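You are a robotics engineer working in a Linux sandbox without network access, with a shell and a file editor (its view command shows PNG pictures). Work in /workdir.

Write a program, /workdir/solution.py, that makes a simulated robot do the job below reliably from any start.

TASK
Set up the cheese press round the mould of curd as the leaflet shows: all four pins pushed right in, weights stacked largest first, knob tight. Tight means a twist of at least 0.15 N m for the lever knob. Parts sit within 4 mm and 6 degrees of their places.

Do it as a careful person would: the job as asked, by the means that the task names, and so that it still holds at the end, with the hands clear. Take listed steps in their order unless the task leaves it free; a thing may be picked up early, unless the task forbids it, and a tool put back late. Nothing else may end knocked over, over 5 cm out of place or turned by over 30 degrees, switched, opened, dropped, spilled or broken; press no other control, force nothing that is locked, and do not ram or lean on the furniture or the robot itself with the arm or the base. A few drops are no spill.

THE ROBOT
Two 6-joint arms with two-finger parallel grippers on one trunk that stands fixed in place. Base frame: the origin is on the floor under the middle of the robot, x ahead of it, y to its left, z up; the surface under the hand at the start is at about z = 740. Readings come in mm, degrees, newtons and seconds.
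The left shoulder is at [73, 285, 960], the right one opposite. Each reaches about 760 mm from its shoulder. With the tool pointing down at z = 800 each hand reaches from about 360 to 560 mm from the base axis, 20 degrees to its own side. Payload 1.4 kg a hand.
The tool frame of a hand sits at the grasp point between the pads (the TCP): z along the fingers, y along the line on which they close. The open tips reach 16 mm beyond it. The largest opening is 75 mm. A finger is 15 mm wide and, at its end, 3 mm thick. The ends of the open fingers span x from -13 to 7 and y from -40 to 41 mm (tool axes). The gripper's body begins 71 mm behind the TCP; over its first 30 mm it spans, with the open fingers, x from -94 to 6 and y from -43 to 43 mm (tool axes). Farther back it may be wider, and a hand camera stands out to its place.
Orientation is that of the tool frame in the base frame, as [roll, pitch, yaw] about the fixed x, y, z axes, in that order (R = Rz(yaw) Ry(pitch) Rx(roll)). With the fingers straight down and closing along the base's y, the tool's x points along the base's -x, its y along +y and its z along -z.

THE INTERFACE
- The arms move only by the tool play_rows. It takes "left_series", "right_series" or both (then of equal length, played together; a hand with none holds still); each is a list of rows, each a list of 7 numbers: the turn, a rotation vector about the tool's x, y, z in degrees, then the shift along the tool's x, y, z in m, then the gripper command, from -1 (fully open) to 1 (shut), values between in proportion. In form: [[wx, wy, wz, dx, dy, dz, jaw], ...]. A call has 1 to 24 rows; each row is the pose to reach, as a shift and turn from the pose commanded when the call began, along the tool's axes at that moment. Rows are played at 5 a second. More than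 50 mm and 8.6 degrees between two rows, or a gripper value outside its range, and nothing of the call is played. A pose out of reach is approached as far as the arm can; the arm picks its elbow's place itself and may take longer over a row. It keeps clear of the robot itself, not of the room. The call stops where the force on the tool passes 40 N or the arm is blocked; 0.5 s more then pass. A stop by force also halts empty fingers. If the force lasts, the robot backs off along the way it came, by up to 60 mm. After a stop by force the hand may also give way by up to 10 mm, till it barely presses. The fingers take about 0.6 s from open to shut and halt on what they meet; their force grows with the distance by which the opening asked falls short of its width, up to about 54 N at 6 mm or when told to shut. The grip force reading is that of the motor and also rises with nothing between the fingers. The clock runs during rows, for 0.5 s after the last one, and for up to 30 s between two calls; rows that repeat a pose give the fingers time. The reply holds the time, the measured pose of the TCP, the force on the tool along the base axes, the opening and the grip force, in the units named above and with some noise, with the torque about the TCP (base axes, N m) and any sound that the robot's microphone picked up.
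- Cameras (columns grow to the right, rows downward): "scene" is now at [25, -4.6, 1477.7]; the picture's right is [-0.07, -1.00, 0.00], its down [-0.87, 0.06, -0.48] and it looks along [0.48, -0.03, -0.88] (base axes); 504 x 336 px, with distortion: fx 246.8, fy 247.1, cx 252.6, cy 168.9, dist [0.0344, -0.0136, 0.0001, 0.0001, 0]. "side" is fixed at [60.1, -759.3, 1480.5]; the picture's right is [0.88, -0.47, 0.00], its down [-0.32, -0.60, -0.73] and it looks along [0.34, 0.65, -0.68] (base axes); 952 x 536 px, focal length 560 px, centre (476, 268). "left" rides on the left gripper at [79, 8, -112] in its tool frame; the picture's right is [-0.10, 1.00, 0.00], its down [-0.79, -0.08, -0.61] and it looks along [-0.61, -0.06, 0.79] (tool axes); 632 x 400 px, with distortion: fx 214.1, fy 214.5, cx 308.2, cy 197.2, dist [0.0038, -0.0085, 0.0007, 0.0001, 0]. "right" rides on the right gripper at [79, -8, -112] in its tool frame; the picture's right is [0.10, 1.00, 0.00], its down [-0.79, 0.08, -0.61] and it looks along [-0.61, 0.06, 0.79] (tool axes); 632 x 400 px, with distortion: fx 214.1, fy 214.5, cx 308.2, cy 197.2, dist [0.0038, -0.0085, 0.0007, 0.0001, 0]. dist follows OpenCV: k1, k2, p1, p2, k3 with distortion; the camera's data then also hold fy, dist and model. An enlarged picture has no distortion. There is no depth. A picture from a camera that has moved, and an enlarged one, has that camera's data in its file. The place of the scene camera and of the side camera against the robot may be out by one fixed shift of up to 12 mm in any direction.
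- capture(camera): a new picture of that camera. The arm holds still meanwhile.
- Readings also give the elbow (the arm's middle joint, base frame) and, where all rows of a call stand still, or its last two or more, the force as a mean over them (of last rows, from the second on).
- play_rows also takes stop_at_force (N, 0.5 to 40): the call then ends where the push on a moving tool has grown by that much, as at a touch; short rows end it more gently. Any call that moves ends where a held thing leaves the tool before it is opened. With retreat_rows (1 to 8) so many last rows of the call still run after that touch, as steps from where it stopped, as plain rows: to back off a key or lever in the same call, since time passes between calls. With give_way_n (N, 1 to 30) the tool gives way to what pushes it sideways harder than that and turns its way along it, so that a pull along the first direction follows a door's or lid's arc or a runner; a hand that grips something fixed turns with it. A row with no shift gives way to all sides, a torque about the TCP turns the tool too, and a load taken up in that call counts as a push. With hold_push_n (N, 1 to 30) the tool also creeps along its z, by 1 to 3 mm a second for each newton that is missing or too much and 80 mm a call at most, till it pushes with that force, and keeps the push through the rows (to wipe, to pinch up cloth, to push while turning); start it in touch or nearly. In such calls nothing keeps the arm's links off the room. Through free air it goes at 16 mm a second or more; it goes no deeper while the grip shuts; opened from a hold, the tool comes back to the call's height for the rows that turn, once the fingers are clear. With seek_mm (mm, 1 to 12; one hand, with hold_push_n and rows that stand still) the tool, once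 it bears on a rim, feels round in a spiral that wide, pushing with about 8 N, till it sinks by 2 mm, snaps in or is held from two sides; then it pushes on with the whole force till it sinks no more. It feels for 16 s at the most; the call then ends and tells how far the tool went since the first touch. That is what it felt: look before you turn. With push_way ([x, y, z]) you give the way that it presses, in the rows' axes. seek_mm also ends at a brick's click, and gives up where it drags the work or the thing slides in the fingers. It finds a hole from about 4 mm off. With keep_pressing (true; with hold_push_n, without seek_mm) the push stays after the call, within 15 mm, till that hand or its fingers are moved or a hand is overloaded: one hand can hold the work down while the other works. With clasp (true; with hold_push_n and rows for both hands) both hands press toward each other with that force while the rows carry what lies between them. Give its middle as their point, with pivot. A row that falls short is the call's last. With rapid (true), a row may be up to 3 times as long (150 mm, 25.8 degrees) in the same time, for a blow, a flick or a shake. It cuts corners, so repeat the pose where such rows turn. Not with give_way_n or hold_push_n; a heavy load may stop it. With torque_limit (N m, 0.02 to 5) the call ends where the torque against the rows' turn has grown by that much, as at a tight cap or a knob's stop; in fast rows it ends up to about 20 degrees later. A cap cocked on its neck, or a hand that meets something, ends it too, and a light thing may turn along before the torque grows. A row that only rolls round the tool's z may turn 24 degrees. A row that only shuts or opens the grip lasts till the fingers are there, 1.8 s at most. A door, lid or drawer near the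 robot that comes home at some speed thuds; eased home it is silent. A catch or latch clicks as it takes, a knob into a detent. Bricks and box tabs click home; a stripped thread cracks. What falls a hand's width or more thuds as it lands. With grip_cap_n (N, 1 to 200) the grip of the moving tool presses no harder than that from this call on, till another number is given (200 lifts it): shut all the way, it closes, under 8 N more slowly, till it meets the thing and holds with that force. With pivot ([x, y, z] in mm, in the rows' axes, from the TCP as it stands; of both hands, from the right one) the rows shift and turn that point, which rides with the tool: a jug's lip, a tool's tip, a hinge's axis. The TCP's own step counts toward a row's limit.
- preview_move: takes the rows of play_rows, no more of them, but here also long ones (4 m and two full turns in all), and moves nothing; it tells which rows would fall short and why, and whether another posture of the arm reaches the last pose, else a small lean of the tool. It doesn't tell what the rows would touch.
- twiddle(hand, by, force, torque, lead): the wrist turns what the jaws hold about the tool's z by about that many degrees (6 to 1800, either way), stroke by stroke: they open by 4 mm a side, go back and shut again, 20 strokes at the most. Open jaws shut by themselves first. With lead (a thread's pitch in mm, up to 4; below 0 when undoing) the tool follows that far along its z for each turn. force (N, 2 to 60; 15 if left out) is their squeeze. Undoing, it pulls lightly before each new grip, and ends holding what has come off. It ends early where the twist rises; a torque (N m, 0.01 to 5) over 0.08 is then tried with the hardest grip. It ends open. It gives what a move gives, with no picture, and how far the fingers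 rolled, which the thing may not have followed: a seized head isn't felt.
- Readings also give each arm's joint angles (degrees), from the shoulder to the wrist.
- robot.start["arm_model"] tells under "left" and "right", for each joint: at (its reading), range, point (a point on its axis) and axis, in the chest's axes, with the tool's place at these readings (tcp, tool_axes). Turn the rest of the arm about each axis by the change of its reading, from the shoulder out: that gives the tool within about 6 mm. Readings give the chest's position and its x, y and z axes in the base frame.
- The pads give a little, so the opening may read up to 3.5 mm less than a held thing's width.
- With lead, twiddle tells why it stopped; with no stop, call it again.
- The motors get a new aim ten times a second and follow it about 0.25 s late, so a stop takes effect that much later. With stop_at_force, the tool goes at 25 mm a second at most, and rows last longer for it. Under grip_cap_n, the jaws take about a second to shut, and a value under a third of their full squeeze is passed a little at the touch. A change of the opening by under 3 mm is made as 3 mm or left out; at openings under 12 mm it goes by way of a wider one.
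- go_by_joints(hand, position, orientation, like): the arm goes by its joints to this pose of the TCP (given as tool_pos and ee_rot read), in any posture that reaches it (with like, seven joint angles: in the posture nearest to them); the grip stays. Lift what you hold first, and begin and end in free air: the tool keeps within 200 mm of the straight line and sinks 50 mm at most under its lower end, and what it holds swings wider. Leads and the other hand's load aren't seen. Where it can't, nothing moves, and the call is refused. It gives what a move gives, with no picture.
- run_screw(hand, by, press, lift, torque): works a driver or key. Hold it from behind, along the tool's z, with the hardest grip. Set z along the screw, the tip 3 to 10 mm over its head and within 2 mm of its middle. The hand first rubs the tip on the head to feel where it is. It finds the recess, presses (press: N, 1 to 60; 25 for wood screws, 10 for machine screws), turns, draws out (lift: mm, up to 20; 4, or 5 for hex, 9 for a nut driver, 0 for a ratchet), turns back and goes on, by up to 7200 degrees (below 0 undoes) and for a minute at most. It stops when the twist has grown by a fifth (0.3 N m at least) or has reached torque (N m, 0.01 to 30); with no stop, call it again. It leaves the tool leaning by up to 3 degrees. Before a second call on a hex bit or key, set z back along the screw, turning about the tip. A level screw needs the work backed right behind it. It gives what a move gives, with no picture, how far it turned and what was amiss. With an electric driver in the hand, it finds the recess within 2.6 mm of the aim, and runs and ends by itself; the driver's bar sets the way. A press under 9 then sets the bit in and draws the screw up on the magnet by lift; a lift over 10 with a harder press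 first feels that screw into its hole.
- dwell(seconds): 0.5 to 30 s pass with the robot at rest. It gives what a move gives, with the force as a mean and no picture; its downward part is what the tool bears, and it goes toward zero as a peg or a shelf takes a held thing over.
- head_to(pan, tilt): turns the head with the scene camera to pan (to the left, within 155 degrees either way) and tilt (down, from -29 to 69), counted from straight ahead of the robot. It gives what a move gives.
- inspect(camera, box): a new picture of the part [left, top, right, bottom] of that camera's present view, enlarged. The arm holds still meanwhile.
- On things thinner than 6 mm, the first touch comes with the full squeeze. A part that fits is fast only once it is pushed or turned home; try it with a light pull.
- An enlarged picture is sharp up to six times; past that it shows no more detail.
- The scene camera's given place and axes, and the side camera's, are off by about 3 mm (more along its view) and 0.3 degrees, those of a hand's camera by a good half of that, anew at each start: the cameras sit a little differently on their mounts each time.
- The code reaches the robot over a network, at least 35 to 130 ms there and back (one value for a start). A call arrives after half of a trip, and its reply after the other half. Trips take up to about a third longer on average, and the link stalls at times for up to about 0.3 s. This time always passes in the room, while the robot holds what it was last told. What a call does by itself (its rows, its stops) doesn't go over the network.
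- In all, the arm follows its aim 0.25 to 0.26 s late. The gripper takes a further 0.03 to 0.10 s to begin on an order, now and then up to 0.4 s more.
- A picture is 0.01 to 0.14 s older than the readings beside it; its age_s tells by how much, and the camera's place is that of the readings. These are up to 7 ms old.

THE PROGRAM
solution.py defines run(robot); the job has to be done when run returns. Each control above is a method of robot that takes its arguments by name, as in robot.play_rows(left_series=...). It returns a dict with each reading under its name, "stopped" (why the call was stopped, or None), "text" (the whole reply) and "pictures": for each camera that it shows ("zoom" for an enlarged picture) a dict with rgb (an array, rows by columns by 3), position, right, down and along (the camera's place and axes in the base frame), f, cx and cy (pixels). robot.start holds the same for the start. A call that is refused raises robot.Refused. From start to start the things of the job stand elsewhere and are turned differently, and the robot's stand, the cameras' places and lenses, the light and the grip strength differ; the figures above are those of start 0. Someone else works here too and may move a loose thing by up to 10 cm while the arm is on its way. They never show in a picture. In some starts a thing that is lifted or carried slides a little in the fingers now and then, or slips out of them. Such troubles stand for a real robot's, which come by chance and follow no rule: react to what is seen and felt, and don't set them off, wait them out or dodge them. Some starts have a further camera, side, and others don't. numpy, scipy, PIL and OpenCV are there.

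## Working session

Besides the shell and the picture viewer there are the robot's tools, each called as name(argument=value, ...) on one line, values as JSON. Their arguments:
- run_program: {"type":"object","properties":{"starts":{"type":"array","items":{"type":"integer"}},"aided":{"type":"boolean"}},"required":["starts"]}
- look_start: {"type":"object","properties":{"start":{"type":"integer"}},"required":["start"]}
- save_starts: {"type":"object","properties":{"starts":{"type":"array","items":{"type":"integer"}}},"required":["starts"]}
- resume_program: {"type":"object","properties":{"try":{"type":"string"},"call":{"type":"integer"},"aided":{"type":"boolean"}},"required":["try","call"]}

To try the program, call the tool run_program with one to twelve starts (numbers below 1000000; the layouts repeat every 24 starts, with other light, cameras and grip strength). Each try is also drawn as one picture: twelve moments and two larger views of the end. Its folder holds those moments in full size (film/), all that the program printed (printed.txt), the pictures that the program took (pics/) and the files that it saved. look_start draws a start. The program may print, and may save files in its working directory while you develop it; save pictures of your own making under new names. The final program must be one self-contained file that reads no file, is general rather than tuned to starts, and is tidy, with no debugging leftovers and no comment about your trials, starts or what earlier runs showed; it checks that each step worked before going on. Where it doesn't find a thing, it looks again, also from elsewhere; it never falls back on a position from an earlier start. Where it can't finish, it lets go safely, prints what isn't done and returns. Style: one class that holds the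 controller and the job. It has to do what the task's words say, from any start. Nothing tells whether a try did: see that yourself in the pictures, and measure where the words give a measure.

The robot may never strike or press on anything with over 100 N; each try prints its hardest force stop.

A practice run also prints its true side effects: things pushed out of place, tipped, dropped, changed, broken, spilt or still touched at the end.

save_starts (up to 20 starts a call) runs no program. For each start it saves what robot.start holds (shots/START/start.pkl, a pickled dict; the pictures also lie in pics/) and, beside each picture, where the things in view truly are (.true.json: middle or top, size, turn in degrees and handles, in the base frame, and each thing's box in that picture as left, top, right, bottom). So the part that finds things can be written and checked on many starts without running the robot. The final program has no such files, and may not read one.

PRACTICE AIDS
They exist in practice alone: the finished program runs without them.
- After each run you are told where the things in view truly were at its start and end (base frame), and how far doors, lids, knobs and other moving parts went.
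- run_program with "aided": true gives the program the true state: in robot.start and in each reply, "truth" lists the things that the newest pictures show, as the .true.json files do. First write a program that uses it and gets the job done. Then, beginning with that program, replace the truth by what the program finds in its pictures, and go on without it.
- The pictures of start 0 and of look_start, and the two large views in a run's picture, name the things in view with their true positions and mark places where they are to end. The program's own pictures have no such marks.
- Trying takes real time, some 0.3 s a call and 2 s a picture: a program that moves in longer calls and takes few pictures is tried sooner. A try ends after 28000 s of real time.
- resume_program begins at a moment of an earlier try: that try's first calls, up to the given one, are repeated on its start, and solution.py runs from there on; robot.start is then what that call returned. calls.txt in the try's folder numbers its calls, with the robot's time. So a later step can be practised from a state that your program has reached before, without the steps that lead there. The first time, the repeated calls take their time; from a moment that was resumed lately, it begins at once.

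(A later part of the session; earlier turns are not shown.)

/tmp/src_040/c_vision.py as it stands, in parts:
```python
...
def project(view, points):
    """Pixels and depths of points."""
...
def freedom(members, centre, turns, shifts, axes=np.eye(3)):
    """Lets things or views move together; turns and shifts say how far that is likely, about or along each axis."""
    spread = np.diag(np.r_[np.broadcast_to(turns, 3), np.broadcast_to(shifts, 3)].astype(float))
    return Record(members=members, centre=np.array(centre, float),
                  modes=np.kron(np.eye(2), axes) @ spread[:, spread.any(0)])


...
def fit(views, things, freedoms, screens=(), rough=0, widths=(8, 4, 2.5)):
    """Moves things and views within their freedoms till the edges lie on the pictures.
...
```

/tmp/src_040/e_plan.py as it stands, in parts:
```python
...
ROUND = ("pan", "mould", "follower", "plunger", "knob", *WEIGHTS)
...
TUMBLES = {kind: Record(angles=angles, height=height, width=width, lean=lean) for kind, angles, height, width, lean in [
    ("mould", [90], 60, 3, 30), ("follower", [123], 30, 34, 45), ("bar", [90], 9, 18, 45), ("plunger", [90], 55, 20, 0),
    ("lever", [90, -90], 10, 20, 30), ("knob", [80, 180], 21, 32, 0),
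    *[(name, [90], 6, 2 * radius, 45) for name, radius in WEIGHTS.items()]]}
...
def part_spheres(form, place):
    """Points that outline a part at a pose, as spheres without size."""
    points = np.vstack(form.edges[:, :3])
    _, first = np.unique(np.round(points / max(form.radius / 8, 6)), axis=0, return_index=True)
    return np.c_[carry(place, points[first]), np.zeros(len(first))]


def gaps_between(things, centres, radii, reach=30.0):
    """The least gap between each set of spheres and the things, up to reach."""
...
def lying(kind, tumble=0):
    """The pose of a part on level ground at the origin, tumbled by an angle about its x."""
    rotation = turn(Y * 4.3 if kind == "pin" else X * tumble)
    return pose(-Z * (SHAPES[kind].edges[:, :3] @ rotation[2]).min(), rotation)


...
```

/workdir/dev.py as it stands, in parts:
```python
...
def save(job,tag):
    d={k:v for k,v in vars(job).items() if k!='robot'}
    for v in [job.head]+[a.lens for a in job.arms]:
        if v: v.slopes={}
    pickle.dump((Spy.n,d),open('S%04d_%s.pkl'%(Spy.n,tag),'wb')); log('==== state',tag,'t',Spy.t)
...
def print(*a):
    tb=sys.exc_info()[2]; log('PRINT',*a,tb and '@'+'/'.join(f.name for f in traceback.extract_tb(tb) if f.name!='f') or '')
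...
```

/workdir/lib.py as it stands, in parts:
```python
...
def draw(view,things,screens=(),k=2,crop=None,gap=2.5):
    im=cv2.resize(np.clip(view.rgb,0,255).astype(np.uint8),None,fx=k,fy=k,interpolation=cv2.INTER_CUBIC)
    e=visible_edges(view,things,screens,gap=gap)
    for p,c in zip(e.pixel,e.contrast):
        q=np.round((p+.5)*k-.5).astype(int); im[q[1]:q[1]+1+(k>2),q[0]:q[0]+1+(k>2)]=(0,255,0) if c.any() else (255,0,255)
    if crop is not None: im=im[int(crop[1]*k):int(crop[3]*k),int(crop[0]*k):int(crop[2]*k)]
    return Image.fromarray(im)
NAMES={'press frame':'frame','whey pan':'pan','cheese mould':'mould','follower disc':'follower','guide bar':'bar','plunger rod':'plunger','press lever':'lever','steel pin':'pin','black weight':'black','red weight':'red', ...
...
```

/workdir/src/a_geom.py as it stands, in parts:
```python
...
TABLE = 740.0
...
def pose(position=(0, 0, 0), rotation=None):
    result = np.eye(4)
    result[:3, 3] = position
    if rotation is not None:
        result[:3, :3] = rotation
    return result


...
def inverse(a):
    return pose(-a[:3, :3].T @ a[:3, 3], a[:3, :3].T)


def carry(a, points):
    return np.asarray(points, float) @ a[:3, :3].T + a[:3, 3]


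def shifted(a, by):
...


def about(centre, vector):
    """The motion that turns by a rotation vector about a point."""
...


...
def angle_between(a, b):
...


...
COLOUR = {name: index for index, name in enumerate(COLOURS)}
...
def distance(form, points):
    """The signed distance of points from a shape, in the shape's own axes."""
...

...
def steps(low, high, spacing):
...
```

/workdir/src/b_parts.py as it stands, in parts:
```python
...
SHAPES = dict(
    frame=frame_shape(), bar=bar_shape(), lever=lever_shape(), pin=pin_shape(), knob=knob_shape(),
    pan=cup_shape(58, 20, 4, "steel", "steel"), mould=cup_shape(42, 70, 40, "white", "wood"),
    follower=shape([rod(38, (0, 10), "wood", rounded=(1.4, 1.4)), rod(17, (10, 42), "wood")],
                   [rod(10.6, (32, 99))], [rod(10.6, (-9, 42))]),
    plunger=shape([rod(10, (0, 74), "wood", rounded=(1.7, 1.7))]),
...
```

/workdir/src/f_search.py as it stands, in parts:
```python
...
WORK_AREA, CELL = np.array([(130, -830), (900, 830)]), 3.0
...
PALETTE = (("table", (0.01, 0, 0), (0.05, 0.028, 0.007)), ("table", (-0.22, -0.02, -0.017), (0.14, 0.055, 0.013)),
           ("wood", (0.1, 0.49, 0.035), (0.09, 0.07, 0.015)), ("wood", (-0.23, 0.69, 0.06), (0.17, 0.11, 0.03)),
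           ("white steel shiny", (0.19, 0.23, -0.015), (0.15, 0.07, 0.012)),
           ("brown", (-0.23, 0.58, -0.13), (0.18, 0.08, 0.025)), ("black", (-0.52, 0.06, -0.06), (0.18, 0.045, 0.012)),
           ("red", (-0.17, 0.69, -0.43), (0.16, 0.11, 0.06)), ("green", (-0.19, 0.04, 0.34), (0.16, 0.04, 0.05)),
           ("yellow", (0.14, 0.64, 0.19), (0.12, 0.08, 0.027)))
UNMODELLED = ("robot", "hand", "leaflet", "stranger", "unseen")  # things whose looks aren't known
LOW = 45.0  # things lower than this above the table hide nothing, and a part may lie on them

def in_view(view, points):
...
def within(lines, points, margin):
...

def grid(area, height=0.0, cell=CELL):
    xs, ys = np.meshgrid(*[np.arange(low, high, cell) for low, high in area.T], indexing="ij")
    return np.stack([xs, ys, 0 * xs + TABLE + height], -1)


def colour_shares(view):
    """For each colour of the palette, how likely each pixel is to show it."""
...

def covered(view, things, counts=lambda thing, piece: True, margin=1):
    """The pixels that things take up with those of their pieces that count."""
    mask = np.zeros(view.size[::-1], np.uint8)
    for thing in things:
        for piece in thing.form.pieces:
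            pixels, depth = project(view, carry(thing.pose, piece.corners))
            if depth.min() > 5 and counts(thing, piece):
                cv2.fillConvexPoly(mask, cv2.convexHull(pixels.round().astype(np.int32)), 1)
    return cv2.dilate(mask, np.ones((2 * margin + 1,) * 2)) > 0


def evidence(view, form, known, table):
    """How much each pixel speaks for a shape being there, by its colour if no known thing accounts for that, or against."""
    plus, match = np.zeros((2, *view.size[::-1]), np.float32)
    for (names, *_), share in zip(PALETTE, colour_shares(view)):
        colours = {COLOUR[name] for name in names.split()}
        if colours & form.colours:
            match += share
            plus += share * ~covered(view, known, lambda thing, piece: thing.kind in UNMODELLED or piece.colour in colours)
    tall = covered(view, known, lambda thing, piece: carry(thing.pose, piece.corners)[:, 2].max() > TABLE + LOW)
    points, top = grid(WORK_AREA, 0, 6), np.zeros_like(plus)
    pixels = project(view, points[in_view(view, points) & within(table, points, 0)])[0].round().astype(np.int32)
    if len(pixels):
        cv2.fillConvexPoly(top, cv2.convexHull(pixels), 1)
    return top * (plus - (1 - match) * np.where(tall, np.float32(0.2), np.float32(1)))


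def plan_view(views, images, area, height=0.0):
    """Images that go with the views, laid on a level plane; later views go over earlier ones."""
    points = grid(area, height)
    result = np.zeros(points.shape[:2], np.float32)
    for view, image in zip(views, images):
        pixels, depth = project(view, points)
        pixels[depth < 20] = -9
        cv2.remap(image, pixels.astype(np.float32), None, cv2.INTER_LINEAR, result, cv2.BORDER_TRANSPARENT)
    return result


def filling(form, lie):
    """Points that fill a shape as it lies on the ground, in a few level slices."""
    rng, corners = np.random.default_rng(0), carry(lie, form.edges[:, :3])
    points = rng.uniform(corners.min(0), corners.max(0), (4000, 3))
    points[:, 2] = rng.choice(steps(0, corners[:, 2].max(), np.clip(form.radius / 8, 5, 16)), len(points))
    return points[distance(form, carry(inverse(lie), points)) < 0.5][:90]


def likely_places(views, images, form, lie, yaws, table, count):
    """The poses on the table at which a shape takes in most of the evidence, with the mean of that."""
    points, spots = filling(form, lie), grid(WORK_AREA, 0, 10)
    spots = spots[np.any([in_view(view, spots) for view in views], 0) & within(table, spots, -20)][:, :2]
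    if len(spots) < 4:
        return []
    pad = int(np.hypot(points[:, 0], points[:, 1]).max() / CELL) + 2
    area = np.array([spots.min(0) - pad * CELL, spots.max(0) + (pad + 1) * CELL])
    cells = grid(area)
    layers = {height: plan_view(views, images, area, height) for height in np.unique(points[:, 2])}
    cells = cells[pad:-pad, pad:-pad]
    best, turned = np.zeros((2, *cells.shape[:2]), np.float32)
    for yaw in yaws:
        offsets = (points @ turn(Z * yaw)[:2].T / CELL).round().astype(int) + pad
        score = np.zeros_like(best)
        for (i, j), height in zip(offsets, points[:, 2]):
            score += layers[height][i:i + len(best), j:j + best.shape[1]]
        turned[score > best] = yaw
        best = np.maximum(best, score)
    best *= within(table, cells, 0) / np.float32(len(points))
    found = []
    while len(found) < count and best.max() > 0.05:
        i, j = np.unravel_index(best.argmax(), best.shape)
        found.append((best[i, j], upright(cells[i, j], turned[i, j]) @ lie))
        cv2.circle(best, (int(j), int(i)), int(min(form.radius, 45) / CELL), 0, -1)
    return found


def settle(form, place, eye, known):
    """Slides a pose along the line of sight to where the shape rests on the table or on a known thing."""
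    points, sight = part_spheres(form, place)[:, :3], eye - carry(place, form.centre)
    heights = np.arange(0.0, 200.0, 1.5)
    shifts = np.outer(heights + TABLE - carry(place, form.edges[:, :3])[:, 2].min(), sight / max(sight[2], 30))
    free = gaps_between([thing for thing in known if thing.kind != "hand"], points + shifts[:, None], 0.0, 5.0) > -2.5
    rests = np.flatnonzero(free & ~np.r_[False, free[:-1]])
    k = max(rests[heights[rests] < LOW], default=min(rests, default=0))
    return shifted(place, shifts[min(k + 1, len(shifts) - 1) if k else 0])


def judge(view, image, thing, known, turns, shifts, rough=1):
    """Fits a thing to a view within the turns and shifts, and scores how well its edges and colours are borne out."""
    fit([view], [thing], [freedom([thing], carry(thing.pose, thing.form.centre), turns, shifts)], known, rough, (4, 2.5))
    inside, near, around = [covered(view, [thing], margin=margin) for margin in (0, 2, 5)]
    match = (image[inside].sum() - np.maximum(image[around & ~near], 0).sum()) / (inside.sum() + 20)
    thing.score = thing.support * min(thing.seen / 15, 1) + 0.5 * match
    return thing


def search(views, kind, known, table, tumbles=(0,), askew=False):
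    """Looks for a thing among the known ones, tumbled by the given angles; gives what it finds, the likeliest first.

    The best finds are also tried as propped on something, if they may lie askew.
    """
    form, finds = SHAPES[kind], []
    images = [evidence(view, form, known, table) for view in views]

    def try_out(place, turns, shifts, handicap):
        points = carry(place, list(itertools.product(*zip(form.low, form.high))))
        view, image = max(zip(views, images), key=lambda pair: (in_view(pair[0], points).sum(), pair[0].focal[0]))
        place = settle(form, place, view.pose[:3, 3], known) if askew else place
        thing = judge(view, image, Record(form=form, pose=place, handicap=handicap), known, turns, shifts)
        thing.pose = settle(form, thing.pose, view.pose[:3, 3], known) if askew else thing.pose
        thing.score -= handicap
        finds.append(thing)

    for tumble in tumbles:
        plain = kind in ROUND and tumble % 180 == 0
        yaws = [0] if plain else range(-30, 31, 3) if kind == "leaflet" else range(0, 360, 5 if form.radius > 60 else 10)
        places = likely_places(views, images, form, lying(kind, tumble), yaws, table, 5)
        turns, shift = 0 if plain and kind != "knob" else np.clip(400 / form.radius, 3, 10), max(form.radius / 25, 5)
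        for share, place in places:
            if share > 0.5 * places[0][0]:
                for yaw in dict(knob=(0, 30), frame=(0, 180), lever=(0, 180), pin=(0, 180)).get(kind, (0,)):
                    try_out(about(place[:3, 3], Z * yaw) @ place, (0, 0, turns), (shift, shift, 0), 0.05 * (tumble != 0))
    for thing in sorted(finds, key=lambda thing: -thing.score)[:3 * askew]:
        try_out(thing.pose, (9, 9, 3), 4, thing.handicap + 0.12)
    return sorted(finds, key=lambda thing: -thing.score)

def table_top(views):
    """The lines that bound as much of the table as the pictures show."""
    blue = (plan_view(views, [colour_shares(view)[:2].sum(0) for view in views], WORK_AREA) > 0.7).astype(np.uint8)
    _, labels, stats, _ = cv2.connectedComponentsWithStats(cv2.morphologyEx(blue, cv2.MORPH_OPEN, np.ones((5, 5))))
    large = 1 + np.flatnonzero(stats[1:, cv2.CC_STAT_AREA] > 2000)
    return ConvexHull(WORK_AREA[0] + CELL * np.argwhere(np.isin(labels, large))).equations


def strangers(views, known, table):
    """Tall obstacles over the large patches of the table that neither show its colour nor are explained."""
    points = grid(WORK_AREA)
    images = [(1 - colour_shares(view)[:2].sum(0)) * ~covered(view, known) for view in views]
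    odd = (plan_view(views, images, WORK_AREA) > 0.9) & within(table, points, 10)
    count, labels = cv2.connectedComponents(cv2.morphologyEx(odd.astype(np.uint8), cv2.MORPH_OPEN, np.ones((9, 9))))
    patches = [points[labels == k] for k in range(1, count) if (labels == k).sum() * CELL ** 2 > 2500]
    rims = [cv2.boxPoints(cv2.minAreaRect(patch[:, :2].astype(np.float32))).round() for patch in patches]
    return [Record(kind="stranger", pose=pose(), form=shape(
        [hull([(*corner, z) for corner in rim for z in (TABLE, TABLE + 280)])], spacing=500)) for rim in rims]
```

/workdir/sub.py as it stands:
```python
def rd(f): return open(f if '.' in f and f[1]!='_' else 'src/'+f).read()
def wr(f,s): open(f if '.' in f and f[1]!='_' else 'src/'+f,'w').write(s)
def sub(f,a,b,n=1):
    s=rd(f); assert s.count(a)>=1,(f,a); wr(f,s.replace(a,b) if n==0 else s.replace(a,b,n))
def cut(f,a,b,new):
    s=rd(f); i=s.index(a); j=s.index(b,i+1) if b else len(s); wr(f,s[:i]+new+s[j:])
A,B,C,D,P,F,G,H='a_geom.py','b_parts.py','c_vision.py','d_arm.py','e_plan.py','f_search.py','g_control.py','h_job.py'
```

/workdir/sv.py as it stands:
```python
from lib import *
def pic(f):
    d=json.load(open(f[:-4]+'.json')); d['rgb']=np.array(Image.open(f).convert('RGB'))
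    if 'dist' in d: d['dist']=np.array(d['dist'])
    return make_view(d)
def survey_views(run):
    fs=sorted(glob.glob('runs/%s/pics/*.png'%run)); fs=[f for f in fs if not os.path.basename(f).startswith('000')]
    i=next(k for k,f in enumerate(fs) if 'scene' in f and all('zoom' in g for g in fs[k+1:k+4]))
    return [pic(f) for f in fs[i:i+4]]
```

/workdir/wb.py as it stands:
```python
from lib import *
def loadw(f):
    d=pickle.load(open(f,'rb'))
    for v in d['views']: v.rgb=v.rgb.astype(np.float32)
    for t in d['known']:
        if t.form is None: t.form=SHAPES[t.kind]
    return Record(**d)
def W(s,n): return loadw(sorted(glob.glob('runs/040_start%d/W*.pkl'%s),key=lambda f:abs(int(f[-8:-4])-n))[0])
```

View /workdir/v/a.png

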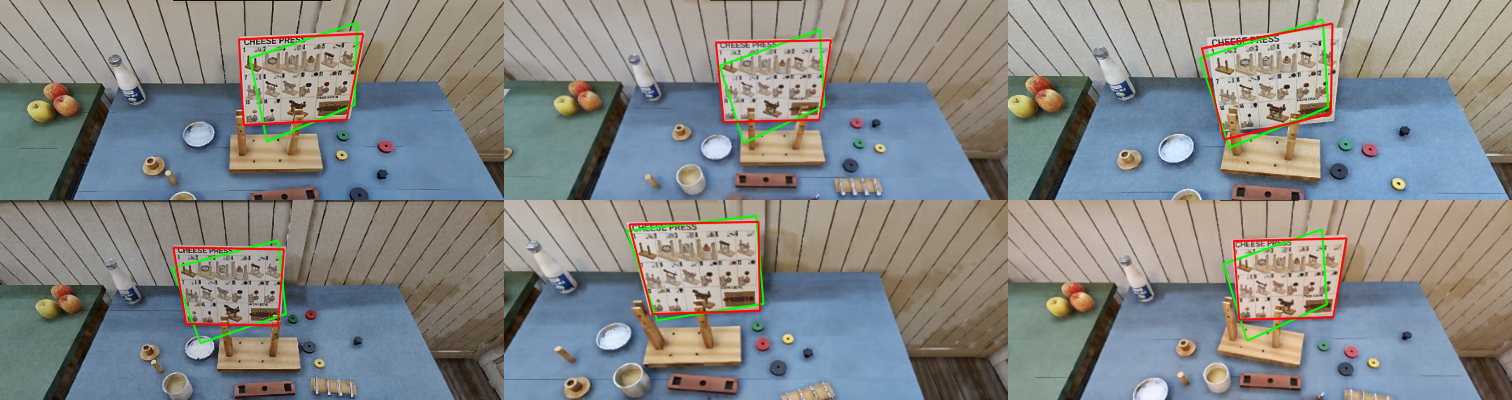

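```bash
cd /workdir && python - <<'E'
from sub import *
cut(F,'def filling(','def likely_places','''def filling(form, lie):
    """Evenly spread points that fill a shape as it lies on the ground, in a few level slices."""
    corners = carry(lie, form.edges[:, :3])
    low, high = corners.min(0), corners.max(0)
    shares = np.arange(1, 8000)[:, None] * 1.22074 ** -np.arange(1.0, 4.0) % 1
    points, slices = low + shares * (high - low), steps(0, high[2], np.clip(form.radius / 8, 5, 16))
    points[:, 2] = slices[(shares[:, 2] * len(slices)).astype(int)]
    return points[distance(form, carry(inverse(lie), points)) < 0.5][:int(60 + form.radius / 2)]


''')
sub(F,'''    return top * (plus - (1 - match) * np.where(tall, np.float32(0.2), np.float32(1)))''','''    return top * (plus - (1 - 0.7 * match - 0.3 * plus) * np.where(tall, np.float32(0.2), np.float32(1)))''')
sub(F,'range(-30, 31, 3)','range(-20, 21, 4)')
E
OMP_NUM_THREADS=1 python t40.py
```

```text
189 [(0.43, [635.0, -161.0], 3), (0.42, [671.0, -191.0], 6), (0.35, [686.0, -143.0], 3)] [(0.4, 0.23, [669.0, -185.0], 4), (0.37, 0.22, [687.0, -202.0], 9), (0.35, 0.21, [639.0, -173.0], 3)]
189 [(0.39, [679.0, -53.0], -9), (0.36, [640.0, -122.0], 30), (0.36, [685.0, -101.0], 18)] [(0.36, 0.21, [693.0, -67.0], 2), (0.35, 0.19, [694.0, -65.0], 1), (0.27, 0.14, [675.0, -56.0], -5)]
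189 [(0.48, [623.0, -81.0], 15), (0.46, [665.0, -54.0], -6), (0.44, [659.0, -111.0], 24)] [(0.47, 0.27, [633.0, -61.0], 5), (0.44, 0.26, [647.0, -62.0], 10), (0.44, 0.26, [645.0, -61.0], 10)]
189 [(0.41, [682.0, 81.0], 0), (0.38, [628.0, 144.0], -30), (0.36, [628.0, 30.0], 30)] [(0.37, 0.21, [684.0, 95.0], -2), (0.36, 0.21, [683.0, 92.0], -1), (0.26, 0.12, [640.0, 109.0], -16)]
189 [(0.37, [706.0, 200.0], 0), (0.32, [637.0, 251.0], -24), (0.31, [688.0, 242.0], -3)] [(0.38, 0.24, [705.0, 196.0], 3), (0.38, 0.24, [705.0, 197.0], 3), (0.38, 0.24, [704.0, 197.0], 3)]
189 [(0.39, [706.0, -106.0], 3), (0.35, [676.0, -64.0], 3), (0.33, [688.0, -148.0], 18)] [(0.35, 0.21, [713.0, -120.0], 3), (0.34, 0.2, [711.0, -115.0], 3), (0.34, 0.19, [712.0, -111.0], 3)]
```

```bash
cd /workdir && cat > t41.py <<'E'
from wb import *
import time
fs=sorted(glob.glob('runs/040_*/W*.pkl')); a,b=int(sys.argv[1]),int(sys.argv[2]); head=sys.argv[3]=='head'; last=None
for f in fs[a*len(fs)//b:(a+1)*len(fs)//b]:
    w=loadw(f)
    if (len(w.views)>3)!=head: continue
    for t in w.known: t.kind=getattr(t,'kind','hand')
    T=[t for t in w.truth if NAMES[t['name']]==w.kind]
    if w.kind=='pin': T=[t for t in T if not any(k.kind=='pin' and np.linalg.norm(k.pose[:3,3]-t['centre'])<20 for k in w.known)]
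    key=(f[:17],w.kind,[t['centre'] for t in T])
    if key==last and head: continue
    last=key; t0=time.time()
    r=search(w.views[:4],w.kind,w.known,w.floors[0].lines,[0]+(TUMBLES[w.kind].angles if w.kind in TUMBLES else []),True)
    m='%s %s %-8s'%(f[14:16],f[-8:-4],w.kind)
    if r:
        c=carry(r[0].pose,r[0].form.centre); tilt=angle_between(r[0].pose[:3,2],Z); o=max([x.score for x in r if np.linalg.norm(carry(x.pose,x.form.centre)-c)>40]+[0])
        o2=max([x.score for x in r if abs(angle_between(x.pose[:3,2],Z)-tilt)>40]+[0])
        m+=' %3.0f/%2.0f/%2.0f sup %2.0f %s t%3.0f'%(100*r[0].score,100*o,100*o2,100*r[0].support,c.round().astype(int),tilt)
    if T:
        t=min(T,key=lambda t:np.linalg.norm(t['centre']-c)) if r else T[0]; m+=' TRUE %s t%3d'%((t['centre']-c).round().astype(int) if r else t['centre'],t['tilt'])
        if not r or np.linalg.norm(t['centre']-c)>20: m+=' !!!'
    print(m,'%.0fs'%(time.time()-t0),flush=True)
E
export OMP_NUM_THREADS=1; python t41.py 0 2 head > o1.txt 2>&1 & python t41.py 1 2 head > o2.txt 2>&1; wait; cat o1.txt o2.txt
```

```text
0/ 0028 pan       97/ 0/ 0 sup 65 [533 225 750] t  0 TRUE [5 3 0] t  0 1s
0/ 0070 lever     96/65/72 sup 71 [522 504 756] t 90 TRUE [4 3 0] t 90 4s
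0/ 0098 lever    107/74/89 sup 79 [563 464 781] t  0 TRUE [4 2 0] t  0 5s
0/ 0136 pin       50/46/ 0 sup 41 [ 875 -724  747] t  4 TRUE [-396  584   29] t 86 !!! 1s
0/ 0157 plunger  123/20/20 sup 91 [432 214 750] t 90 TRUE [4 2 0] t 90 2s
0/ 0236 black    111/ 0/58 sup 86 [ 486 -266  746] t  0 TRUE [7 1 0] t  0 2s
0/ 0276 green    136/ 0/98 sup 91 [ 514 -272  746] t  0 TRUE [7 1 0] t  0 1s
11 0013 plunger  114/25/94 sup 90 [430 349 777] t  0 TRUE [5 4 0] t  0 2s
11 0035 knob      81/ 0/76 sup 48 [ 212 -139  754] t 80 TRUE [1 0 0] t180 2s
11 0065 mould    123/ 0/91 sup 78 [452 508 775] t  0 TRUE [4 4 0] t  0 3s
11 0110 bar      127/ 0/59 sup 89 [ 577 -323  749] t  0 TRUE [4 2 0] t  0 2s
11 0152 pin       59/38/ 0 sup 58 [818 797 747] t  4 TRUE [-368 -788   29] t 86 !!! 1s
11 0175 lever    107/63/67 sup 81 [521 554 756] t 90 TRUE [6 4 0] t 90 4s
11 0206 lever    117/65/77 sup 84 [597 630 781] t  0 TRUE [6 4 0] t  0 5s
12 0029 lever    114/68/86 sup 85 [574 390 781] t  0 TRUE [ 6 -8  0] t  0 4s
12 0064 knob      75/ 0/64 sup 78 [ 537 -447  754] t 71 TRUE [  2 -10   0] t 68 2s
12 0161 pin       61/44/ 0 sup 58 [825 545 747] t  4 TRUE [-357 -974   -1] t 86 !!! 1s
12 0208 pin       61/45/ 0 sup 58 [826 545 747] t  4 TRUE [-199 -657   -1] t 86 !!! 1s
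12 0272 mould    124/ 0/83 sup 81 [451 213 775] t  0 TRUE [ 4 -9  0] t  0 2s
12 0315 red      142/ 0/91 sup 99 [ 488 -513  746] t  0 TRUE [  1 -10   0] t  0 1s
13 0029 bar      123/56/79 sup 87 [528 452 749] t  0 TRUE [5 3 0] t  0 2s
13 0115 follower 127/ 0/93 sup 86 [326  51 761] t  0 TRUE [6 2 0] t  0 2s
13 0153 black     98/ 0/23 sup 84 [ 538 -151  776] t  0 TRUE [7 2 0] t180 1s
13 0194 pin       50/33/ 0 sup 51 [865 559 747] t  4 1s
13 0255 lever    100/63/64 sup 69 [ 284 -217  756] t 90 5s
2/ 0028 mould     72/17/66 sup 49 [446  79 785] t 16 TRUE [10 -2  0] t 15 3s
2/ 0048 plunger  107/ 0/ 4 sup 92 [389 305 750] t 90 TRUE [10 -2  0] t 90 1s
2/ 0108 lever    103/64/62 sup 74 [486 306 768] t 90 TRUE [ 16   3 -10] t 90 3s
2/ 0166 pin       35/32/ 0 sup 30 [451 112 747] t  4 TRUE [  41 -233   29] t 86 !!! 1s
2/ 0197 pin       35/31/ 0 sup 29 [449   0 775] t  4 TRUE [  43 -121    1] t 86 !!! 1s
2/ 0228 knob      80/ 0/74 sup 74 [ 625 -418  754] t180 TRUE [13 -3  0] t180 2s
2/ 0247 knob      81/ 0/75 sup 75 [ 625 -418  754] t180 TRUE [13 -3  0] t180 2s
4/ 0028 pin       53/53/ 0 sup 55 [879 461 747] t  4 TRUE [-269 -688   28] t 82 !!! 1s
4/ 0059 follower 121/ 0/36 sup 84 [542 299 761] t  0 TRUE [-3  1  0] t  0 2s
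4/ 0101 lever    110/78/66 sup 79 [ 366 -637  756] t 90 TRUE [2 0 0] t 90 5s
4/ 0128 lever    114/58/95 sup 84 [ 568 -639  781] t  0 TRUE [2 1 0] t  0 4s
4/ 0149 pan       95/ 0/ 0 sup 63 [548 209 750] t  0 TRUE [-2  2  0] t  0 1s
4/ 0189 bar      126/33/47 sup 86 [ 394 -568  749] t  0 TRUE [1 1 0] t  0 2s
4/ 0230 red      137/ 0/77 sup 98 [ 528 -567  746] t  0 TRUE [1 1 0] t  0 1s
5/ 0027 black    103/ 0/59 sup 87 [ 482 -151  776] t  0 TRUE [12  1  0] t  0 2s
5/ 0049 black    111/ 0/55 sup 95 [ 492 -148  776] t  0 TRUE [11  0  0] t  0 2s
5/ 0074 knob     104/28/57 sup 89 [ 508 -327  754] t  0 TRUE [12  1  0] t  0 2s
5/ 0119 mould    129/ 0/72 sup 82 [367 184 775] t  0 TRUE [10  1  0] t  0 2s
5/ 0163 pin       51/46/ 0 sup 53 [878 607 747] t  4 TRUE [-267 -977   28] t180 !!! 1s
5/ 0207 lever    110/74/57 sup 83 [294 475 756] t 90 TRUE [11  2 -1] t 90 4s
5/ 0236 lever    113/79/93 sup 82 [549 558 781] t  0 TRUE [10  3  0] t  0 4s
5/ 0282 red      118/ 0/95 sup 92 [ 525 -122  783] t 17 TRUE [12  1  0] t 18 1s
7/ 0054 pan       87/25/ 0 sup 63 [555 498 750] t  0 TRUE [ 0 -4  0] t  0 1s
7/ 0096 bar      121/74/37 sup 84 [334 265 749] t  0 TRUE [-1 -5  0] t  0 2s
7/ 0119 bar      117/77/38 sup 82 [340 265 749] t  0 TRUE [-1 -5  0] t  0 2s
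7/ 0145 yellow    97/ 0/61 sup 92 [488 -88 746] t  0 TRUE [-3 -4  0] t  0 1s
7/ 0177 mould     61/29/31 sup 54 [344 487 810] t  0 TRUE [ 14  20 -34] t  0 !!! 2s
7/ 0200 mould     73/ 0/45 sup 44 [267 183 794] t  0 TRUE [ 12  -1 -10] t 16 2s
8/ 0027 knob      74/ 0/62 sup 71 [ 320 -249  754] t 70 TRUE [1 6 0] t 69 2s
8/ 0105 follower 122/45/55 sup 88 [350 650 761] t  0 TRUE [1 7 0] t  0 2s
8/ 0147 red      137/ 0/95 sup 98 [ 577 -238  746] t  0 TRUE [1 7 0] t  0 1s
8/ 0189 plunger   88/22/87 sup 80 [414 320 757] t 79 TRUE [1 7 1] t104 2s
8/ 0212 green    136/ 0/87 sup 91 [ 501 -137  746] t  0 TRUE [1 7 0] t  0 1s
8/ 0255 mould    120/ 0/92 sup 75 [485 470 775] t  0 TRUE [2 8 0] t  0 2s
9/ 0013 mould     61/21/28 sup 57 [626 112 782] t 90 TRUE [-325   94   -7] t  0 !!! 2s
9/ 0037 black    112/ 0/63 sup 80 [ 422 -266  746] t  0 TRUE [ 5 -5  0] t  0 2s
9/ 0078 plunger  111/47/17 sup 96 [330 378 750] t 90 TRUE [ 5 -5  0] t 90 2s
9/ 0131 red      118/ 0/80 sup 82 [ 455 -158  776] t  0 TRUE [ 4 -5  0] t  0 1s
9/ 0164 bar      104/64/46 sup 78 [ 543 -470  781] t  2 TRUE [ 29 -27 -32] t180 !!! 2s
9/ 0208 lever    114/88/71 sup 82 [289 -47 756] t 90 5s
```

```bash
cd /workdir && cat > t42.py <<'E'
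from wb import *
ims=[]
for s,n in eval(sys.argv[1]):
    w=W(s,n); form=SHAPES[w.kind]; table=w.floors[0].lines; vs=w.views[:4]
    E=[evidence(v,form,w.known,table) for v in vs]
    T=[t for t in w.truth if NAMES[t['name']]==w.kind and (w.kind!='pin' or not any(k.kind=='pin' and np.linalg.norm(k.pose[:3,3]-t['centre'])<20 for k in w.known))]
    pl=likely_places(vs,E,form,lying(w.kind),range(0,360,10),table,8); print(s,n,T[0]['centre'],[(round(float(a),2),*p[:2,3].astype(int).tolist()) for a,p in pl])
    c=np.array(T[0]['centre']); k=max(range(len(vs)),key=lambda k:(in_view(vs[k],c),vs[k].focal[0])); px=np.clip(project(vs[k],c)[0].astype(int),50,vs[k].size-50)
    cr=lambda im:cv2.resize(im[px[1]-50:px[1]+50,px[0]-50:px[0]+50],(300,300),interpolation=cv2.INTER_NEAREST)
    ims.append(np.vstack([cr(vs[k].rgb.astype(np.uint8)),cr(np.repeat((127+127*E[k]).clip(0,255).astype(np.uint8)[...,None],3,2))]))
Image.fromarray(np.hstack(ims)).save('v/a.png')
E
OMP_NUM_THREADS=1 python t42.py "[(0,136),(12,161),(12,208),(2,166),(4,28),(9,164)]"
```

```text
0 136 [479.0, -140.0, 776.0] [(0.64, 828, 584), (0.62, 873, -673), (0.56, 873, -634), (0.55, 873, -724), (0.54, 873, -577), (0.51, 798, 563), (0.5, 495, -148), (0.49, 873, -538)]
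12 161 [468.0, -429.0, 746.0] [(0.45, 822, 547), (0.43, 882, -704), (0.42, 882, -761), (0.37, 879, -668), (0.36, 468, -419), (0.35, 879, -605), (0.32, 828, 511), (0.31, 876, -569)]
12 208 [468.0, -429.0, 746.0] [(0.44, 822, 547), (0.43, 882, -704), (0.41, 882, -761), (0.39, 627, -104), (0.36, 879, -668), (0.36, 468, -419), (0.32, 879, -584), (0.31, 828, 511)]
2 166 [492.0, -121.0, 776.0] [(0.99, 451, 107), (0.98, 484, 38), (0.91, 466, 71), (0.87, 487, 113), (0.87, 445, 41), (0.82, 430, 77), (0.82, 517, 59), (0.55, 883, 602)]
4 28 [610.0, -227.0, 775.0] [(0.32, 890, 541), (0.25, 890, 499), (0.22, 875, 457), (0.22, 665, -170), (0.21, 641, -236), (0.21, 674, -821), (0.2, 620, -821), (0.13, 713, -821)]
9 164 [572.0, -497.0, 749.0] [(0.94, 567, -493), (0.68, 579, -538), (0.64, 555, -448), (0.24, 597, -580), (0.19, 543, -403)]
```

View /workdir/v/a.png

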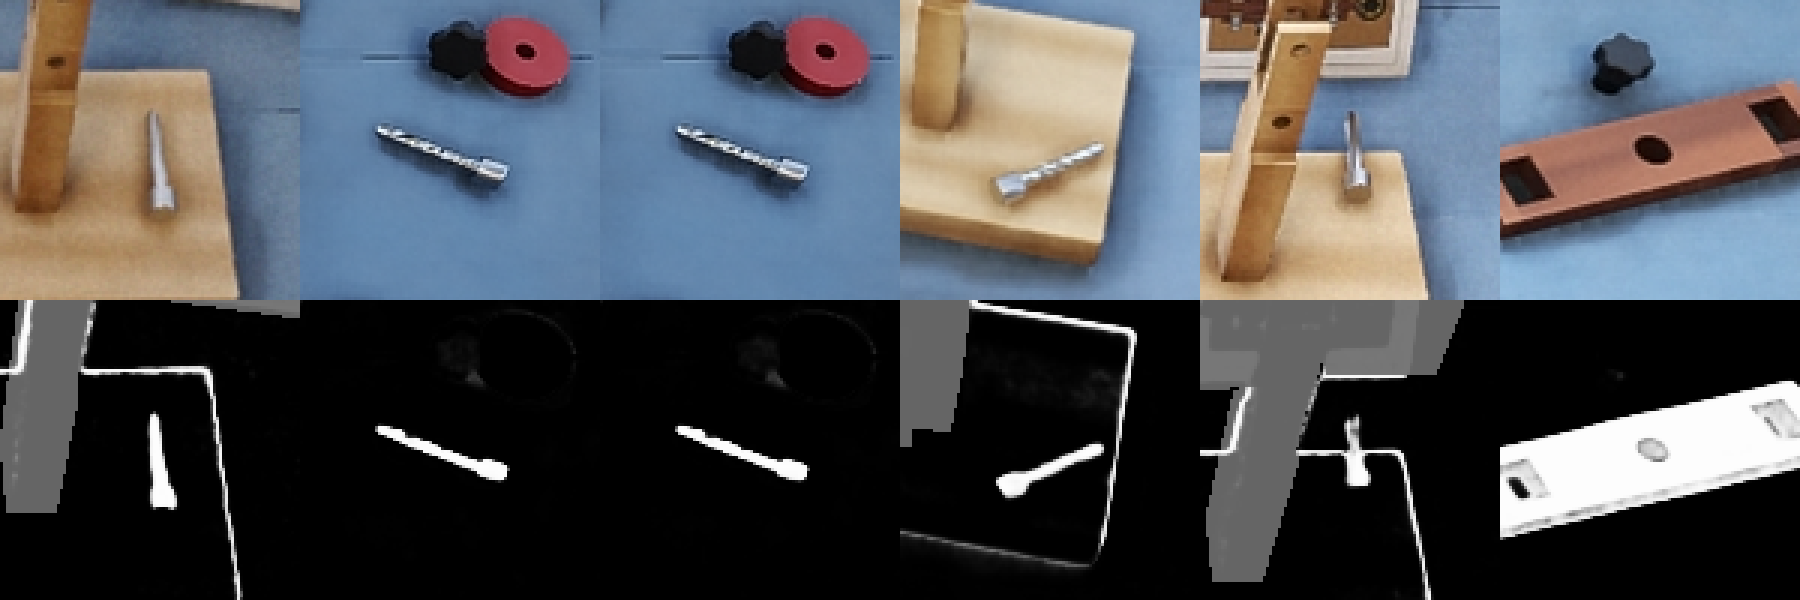

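```bash
cd /workdir && python - <<'E'
from sub import *
sub(F,'''    best *= within(table, cells, 0) / np.float32(len(points))
''','''    best *= (within(table, cells, 0) & in_reach(cells)) / np.float32(len(points))
''')
sub(F,'''def grid(''','''def in_reach(points):
    return np.hypot(points[..., 0] - 73, np.abs(points[..., 1]) - 285) < 730


def grid(''')
sub(F,'''    images = [evidence(view, form, known, table) for view in views]
''','''    images = [evidence(view, form, known, table) for view in views]
    blots = [cv2.dilate(cv2.erode(image, np.ones((3, 3))), np.ones((5, 5))) for image in images]
''')
sub(F,'likely_places(views, images, form, lying','likely_places(views, blots, form, lying')
E
cat > t43.py <<'E'
from wb import *
ims=[]
for s,n in eval(sys.argv[1]):
    w=W(s,n); form=SHAPES[w.kind]; table=w.floors[0].lines; vs=w.views[:4]
    r=search(vs,w.kind,w.known,table,[0]+(TUMBLES[w.kind].angles if w.kind in TUMBLES else []),True)
    T=[(t['centre'],t['tilt']) for t in w.truth if NAMES[t['name']]==w.kind and (w.kind!='pin' or not any(k.kind=='pin' and np.linalg.norm(k.pose[:3,3]-t['centre'])<20 for k in w.known))]
    print(s,n,T,[(int(100*x.score),int(100*x.support),*carry(x.pose,form.centre).astype(int).tolist(),int(angle_between(x.pose[:3,2],Z))) for x in r[:5]])
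    if not r: continue
    c=carry(r[0].pose,form.centre); v=max(vs,key=lambda v:(in_view(v,c),v.focal[0])); px=np.clip(project(v,c)[0].astype(int),50,v.size-50)
    ims.append(np.array(draw(v,[r[0]],w.known,3,np.r_[px-50,px+50])))
Image.fromarray(np.hstack(ims)).save('v/a.png')
E
OMP_NUM_THREADS=1 python t43.py "[(0,136),(12,161),(11,152),(2,166),(4,28),(9,164),(13,194),(5,163)]"
```

```text
0 136 [([479.0, -140.0, 776.0], 86)] [(43, 37, 477, -141, 775, 4), (43, 43, 480, -141, 775, 4), (35, 48, 479, -140, 777, 7), (32, 38, 478, -140, 778, 10)]
12 161 [([468.0, -429.0, 746.0], 86)] [(40, 48, 764, 471, 746, 4), (30, 50, 763, 471, 747, 5), (23, 47, 752, 473, 750, 11), (21, 50, 460, -413, 746, 4), (18, 41, 756, 476, 746, 4)]
11 152 [([450.0, 9.0, 776.0], 86)] [(52, 53, 448, 5, 775, 4), (49, 51, 449, 3, 775, 4), (43, 57, 447, 3, 775, 3), (42, 55, 447, 5, 776, 0)]
2 166 [([492.0, -121.0, 776.0], 86)] [(30, 31, 465, 32, 775, 4), (27, 20, 498, 64, 775, 4), (26, 31, 464, 62, 757, 4), (23, 18, 493, 54, 775, 4), (22, 31, 468, 31, 775, 4)]
4 28 [([610.0, -227.0, 775.0], 82)] [(23, 41, 625, -227, 779, 5), (22, 30, 623, -227, 775, 4), (11, 31, 622, -221, 775, 4), (10, 39, 621, -221, 778, 10)]
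9 164 [([572.0, -497.0, 749.0], 180)] [(107, 80, 543, -470, 780, 2), (97, 71, 542, -469, 780, 3), (95, 61, 546, -476, 777, 0), (83, 55, 546, -488, 783, 12), (75, 47, 540, -452, 777, 0)]
13 194 [] [(30, 25, 648, -718, 746, 4), (22, 20, 597, -716, 746, 4), (18, 27, 599, -712, 746, 4), (11, 23, 597, -716, 746, 4), (7, 34, 632, -705, 751, 6)]
5 163 [([611.0, -370.0, 775.0], 180)] [(46, 41, 597, -719, 746, 4), (24, 39, 642, -712, 746, 4), (21, 21, 600, -717, 746, 4), (8, 40, 641, -711, 746, 2), (6, 17, 598, -717, 746, 3)]
```

View /workdir/v/a.png

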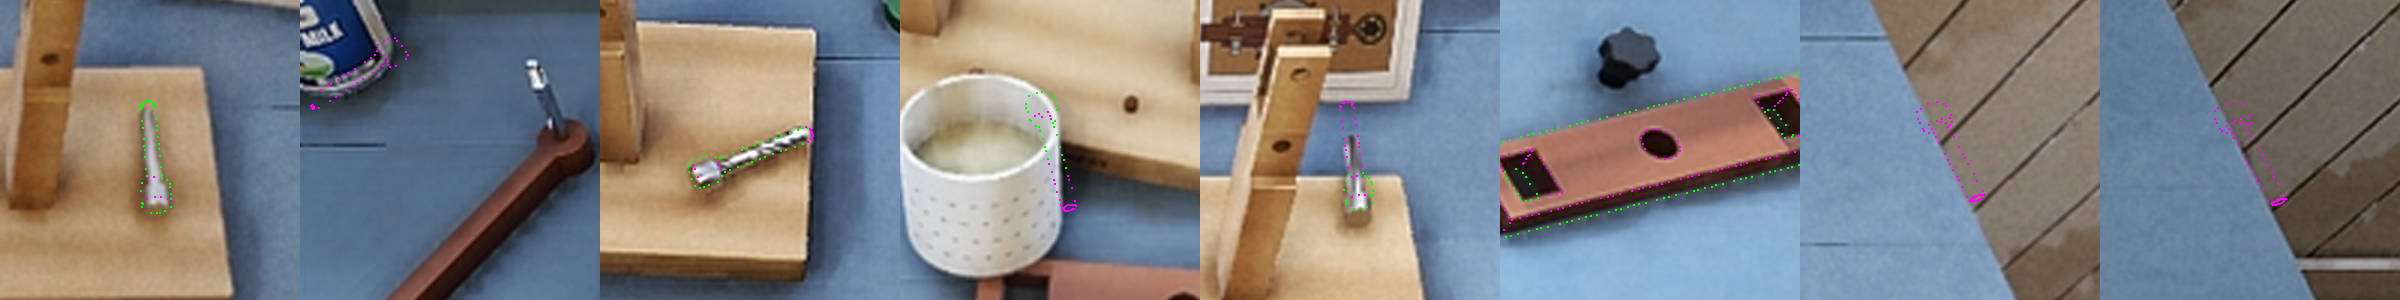

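```bash
cd /workdir && python - <<'E'
from sub import *
cut(F,'def covered(','def plan_view','''def covered(view, things, margin=1):
    """The pixels that things take up: for each colour, and last those of their tall pieces."""
    masks = np.zeros((len(COLOUR) + 1, *view.size[::-1]), np.uint8)
    for thing in things:
        for piece in thing.form.pieces:
            corners = carry(thing.pose, piece.corners)
            pixels, depth = project(view, corners)
            layers = [*COLOUR.values()] if thing.kind in UNMODELLED else [piece.colour]
            for layer in layers + [-1] * int(corners[:, 2].max() > TABLE + LOW) if depth.min() > 5 else ():
                cv2.fillConvexPoly(masks[layer], cv2.convexHull(pixels.round().astype(np.int32)), 1)
    return np.array([cv2.dilate(mask, np.ones((2 * margin + 1,) * 2)) for mask in masks]) > 0


def evidence(view, form, known, table):
    """How much each pixel on the table speaks for a shape, by a colour of its own that is unaccounted for, or against."""
    masks, (result, top) = covered(view, known), np.zeros((2, *view.size[::-1]), np.float32)
    masks[COLOUR["table"]], doubt = True, np.where(masks[-1], np.float32(-0.2), np.float32(-1))
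    for (names, *_), share in zip(PALETTE, colour_shares(view)):
        colours = [COLOUR[name] for name in names.split()]
        own = bool(form.colours & set(colours))
        result += share * np.where(masks[colours].any(0), doubt * (0.3 if own else 1), np.float32(1 if own else -0.3))
    points = grid(WORK_AREA, 0, 6)
    pixels = project(view, points[in_view(view, points) & within(table, points, 6)])[0].round().astype(np.int32)
    return result * (cv2.fillConvexPoly(top, cv2.convexHull(pixels), 1) if len(pixels) else 0)


''')
cut(F,'def judge(','def table_top','''def judge(view, image, thing, known, turns, shifts):
    """Fits a thing to a view within the turns and shifts, and scores how well its edges and colours are borne out."""
    fit([view], [thing], [freedom([thing], carry(thing.pose, thing.form.centre), turns, shifts)], known, 1, (4, 2.5))
    inside, near, around = [covered(view, [thing], margin).any(0) for margin in (0, 2, 5)]
    weight = cv2.blur(inside.astype(np.float32), (3, 3)) ** 4
    match = ((image * weight).sum() - 0.5 * np.maximum(image[around & ~near], 0).sum()) / (weight.sum() + 10)
    thing.score = thing.support * min(thing.seen / 15, 1) + 0.5 * match
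    return thing


def search(views, kind, known, table, dropped=False):
    """Looks for a thing among the known ones; gives what it finds, the likeliest first.

    A part that may have been dropped is also looked for toppled, lying on other things and propped against them.
    """
    form, finds = SHAPES[kind], []
    images = [evidence(view, form, known, table) for view in views]
    blots = [cv2.dilate(cv2.erode(image, np.ones((3, 3))), np.ones((5, 5))) for image in images]

    def try_out(place, turns, shifts, handicap, props):
        points = carry(place, list(itertools.product(*zip(form.low, form.high))))
        view, image = max(zip(views, images), key=lambda pair: (in_view(pair[0], points).sum(), pair[0].focal[0]))
        thing = Record(kind=kind, form=form, pose=settle(form, place, view, props), handicap=handicap)
        finds.append(judge(view, image, thing, known, turns, shifts))
        thing.pose, thing.score = settle(form, thing.pose, view, props), thing.score - handicap

    props = [thing for thing in known if dropped and thing.kind not in UNMODELLED]
    for tumble in [0] + (TUMBLES[kind].angles if dropped and kind in TUMBLES else []):
        plain = kind in ROUND and tumble % 180 == 0
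        yaws = [0] if plain else range(-20, 21, 4) if kind == "leaflet" else range(0, 360, 5 if form.radius > 60 else 10)
        turns, shift = 0 if plain and kind != "knob" else np.clip(400 / form.radius, 3, 10), max(form.radius / 25, 5)
        places = likely_places(views, blots, form, lying(kind, tumble), yaws, table, 5)
        for (share, place), yaw in itertools.product(places, TWINS.get(kind, (0,))):
            if share > 0.5 * places[0][0]:
                place, handicap = about(place[:3, 3], Z * yaw) @ place, 0.05 * (tumble != 0)
                try_out(place, (0, 0, turns), (shift, shift, 0), handicap, props)
                if finds[-1].pose[2, 3] > place[2, 3] + 3:
                    try_out(place, (0, 0, turns), (shift, shift, 0), handicap + 0.03, ())
    for thing in sorted(finds, key=lambda thing: -thing.score)[:3 * dropped]:
        try_out(thing.pose, (9, 9, 3), 4, thing.handicap + 0.1, props)
    return sorted(finds, key=lambda thing: -thing.score)


''')
cut(F,'def settle(','def judge','''def settle(form, place, view, props):
    """Slides a pose along the line of sight to where the shape rests on the table or on one of the props."""
    points, sight = part_spheres(form, place)[:, :3], view.pose[:3, 3] - carry(place, form.centre)
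    heights = np.arange(0.0, 200.0, 1.5)
    shifts = np.outer(heights + TABLE - carry(place, form.edges[:, :3])[:, 2].min(), sight / max(sight[2], 30))
    free = gaps_between(props, points + shifts[:, None], 0.0, 5.0) > -2.5
    rests = np.flatnonzero(free[:-1] & ~np.r_[False, free[:-2]])
    k = max(rests[heights[rests] < LOW], default=min(rests, default=0))
    return shifted(place, shifts[k + (k > 0)])


''')
sub(F,'~covered(view, known) for','~covered(view, known).any(0) for')
sub(F,'LOW = 45.0','TWINS = dict(knob=(0, 30), frame=(0, 180), lever=(0, 180), pin=(0, 180))  # turns that only edges tell apart\nLOW = 45.0')
for f in('t41.py','t43.py'): sub(f,",[0]+(TUMBLES[w.kind].angles if w.kind in TUMBLES else []),True",",True")
E
OMP_NUM_THREADS=1 python t43.py "[(0,136),(12,161),(11,152),(12,208),(4,28),(9,164),(13,194),(5,163)]"
```

```text
0 136 [([479.0, -140.0, 776.0], 86)] [(58, 44, 474, -140, 781, 15), (56, 37, 477, -141, 775, 4), (50, 43, 480, -141, 775, 4), (49, 38, 478, -140, 778, 10), (42, 48, 479, -140, 777, 7)]
12 161 [([468.0, -429.0, 746.0], 86)] [(53, 48, 764, 471, 746, 4), (44, 50, 763, 471, 747, 5), (28, 47, 752, 473, 750, 11), (28, 50, 460, -413, 746, 4), (24, 41, 756, 476, 746, 4)]
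11 152 [([450.0, 9.0, 776.0], 86)] [(66, 53, 448, 5, 775, 4), (62, 51, 449, 3, 775, 4), (59, 55, 447, 5, 776, 0), (56, 57, 447, 3, 775, 3), (50, 63, 465, 4, 746, 4)]
12 208 [([468.0, -429.0, 746.0], 86), ([627.0, -112.0, 746.0], 86)] [(74, 62, 601, -97, 774, 8), (70, 49, 624, -101, 746, 4), (51, 47, 764, 471, 746, 4), (45, 52, 763, 470, 747, 6), (29, 56, 616, -106, 746, 4)]
4 28 [([610.0, -227.0, 775.0], 82)] [(36, 30, 623, -227, 775, 4), (35, 41, 625, -227, 779, 5), (31, 47, 625, -229, 766, 10), (21, 28, 638, -237, 746, 4), (11, 39, 621, -221, 778, 10)]
9 164 [([572.0, -497.0, 749.0], 180)] [(128, 85, 566, -491, 749, 0), (115, 80, 543, -470, 780, 2), (112, 80, 543, -470, 780, 2), (103, 61, 546, -476, 777, 0), (101, 69, 542, -469, 781, 3)]
13 194 [] []
5 163 [([611.0, -370.0, 775.0], 180)] [(53, 37, 598, -719, 746, 4), (51, 36, 643, -719, 746, 4), (33, 28, 561, -719, 746, 4), (31, 36, 556, -718, 747, 5), (25, 14, 608, -717, 746, 4)]
```

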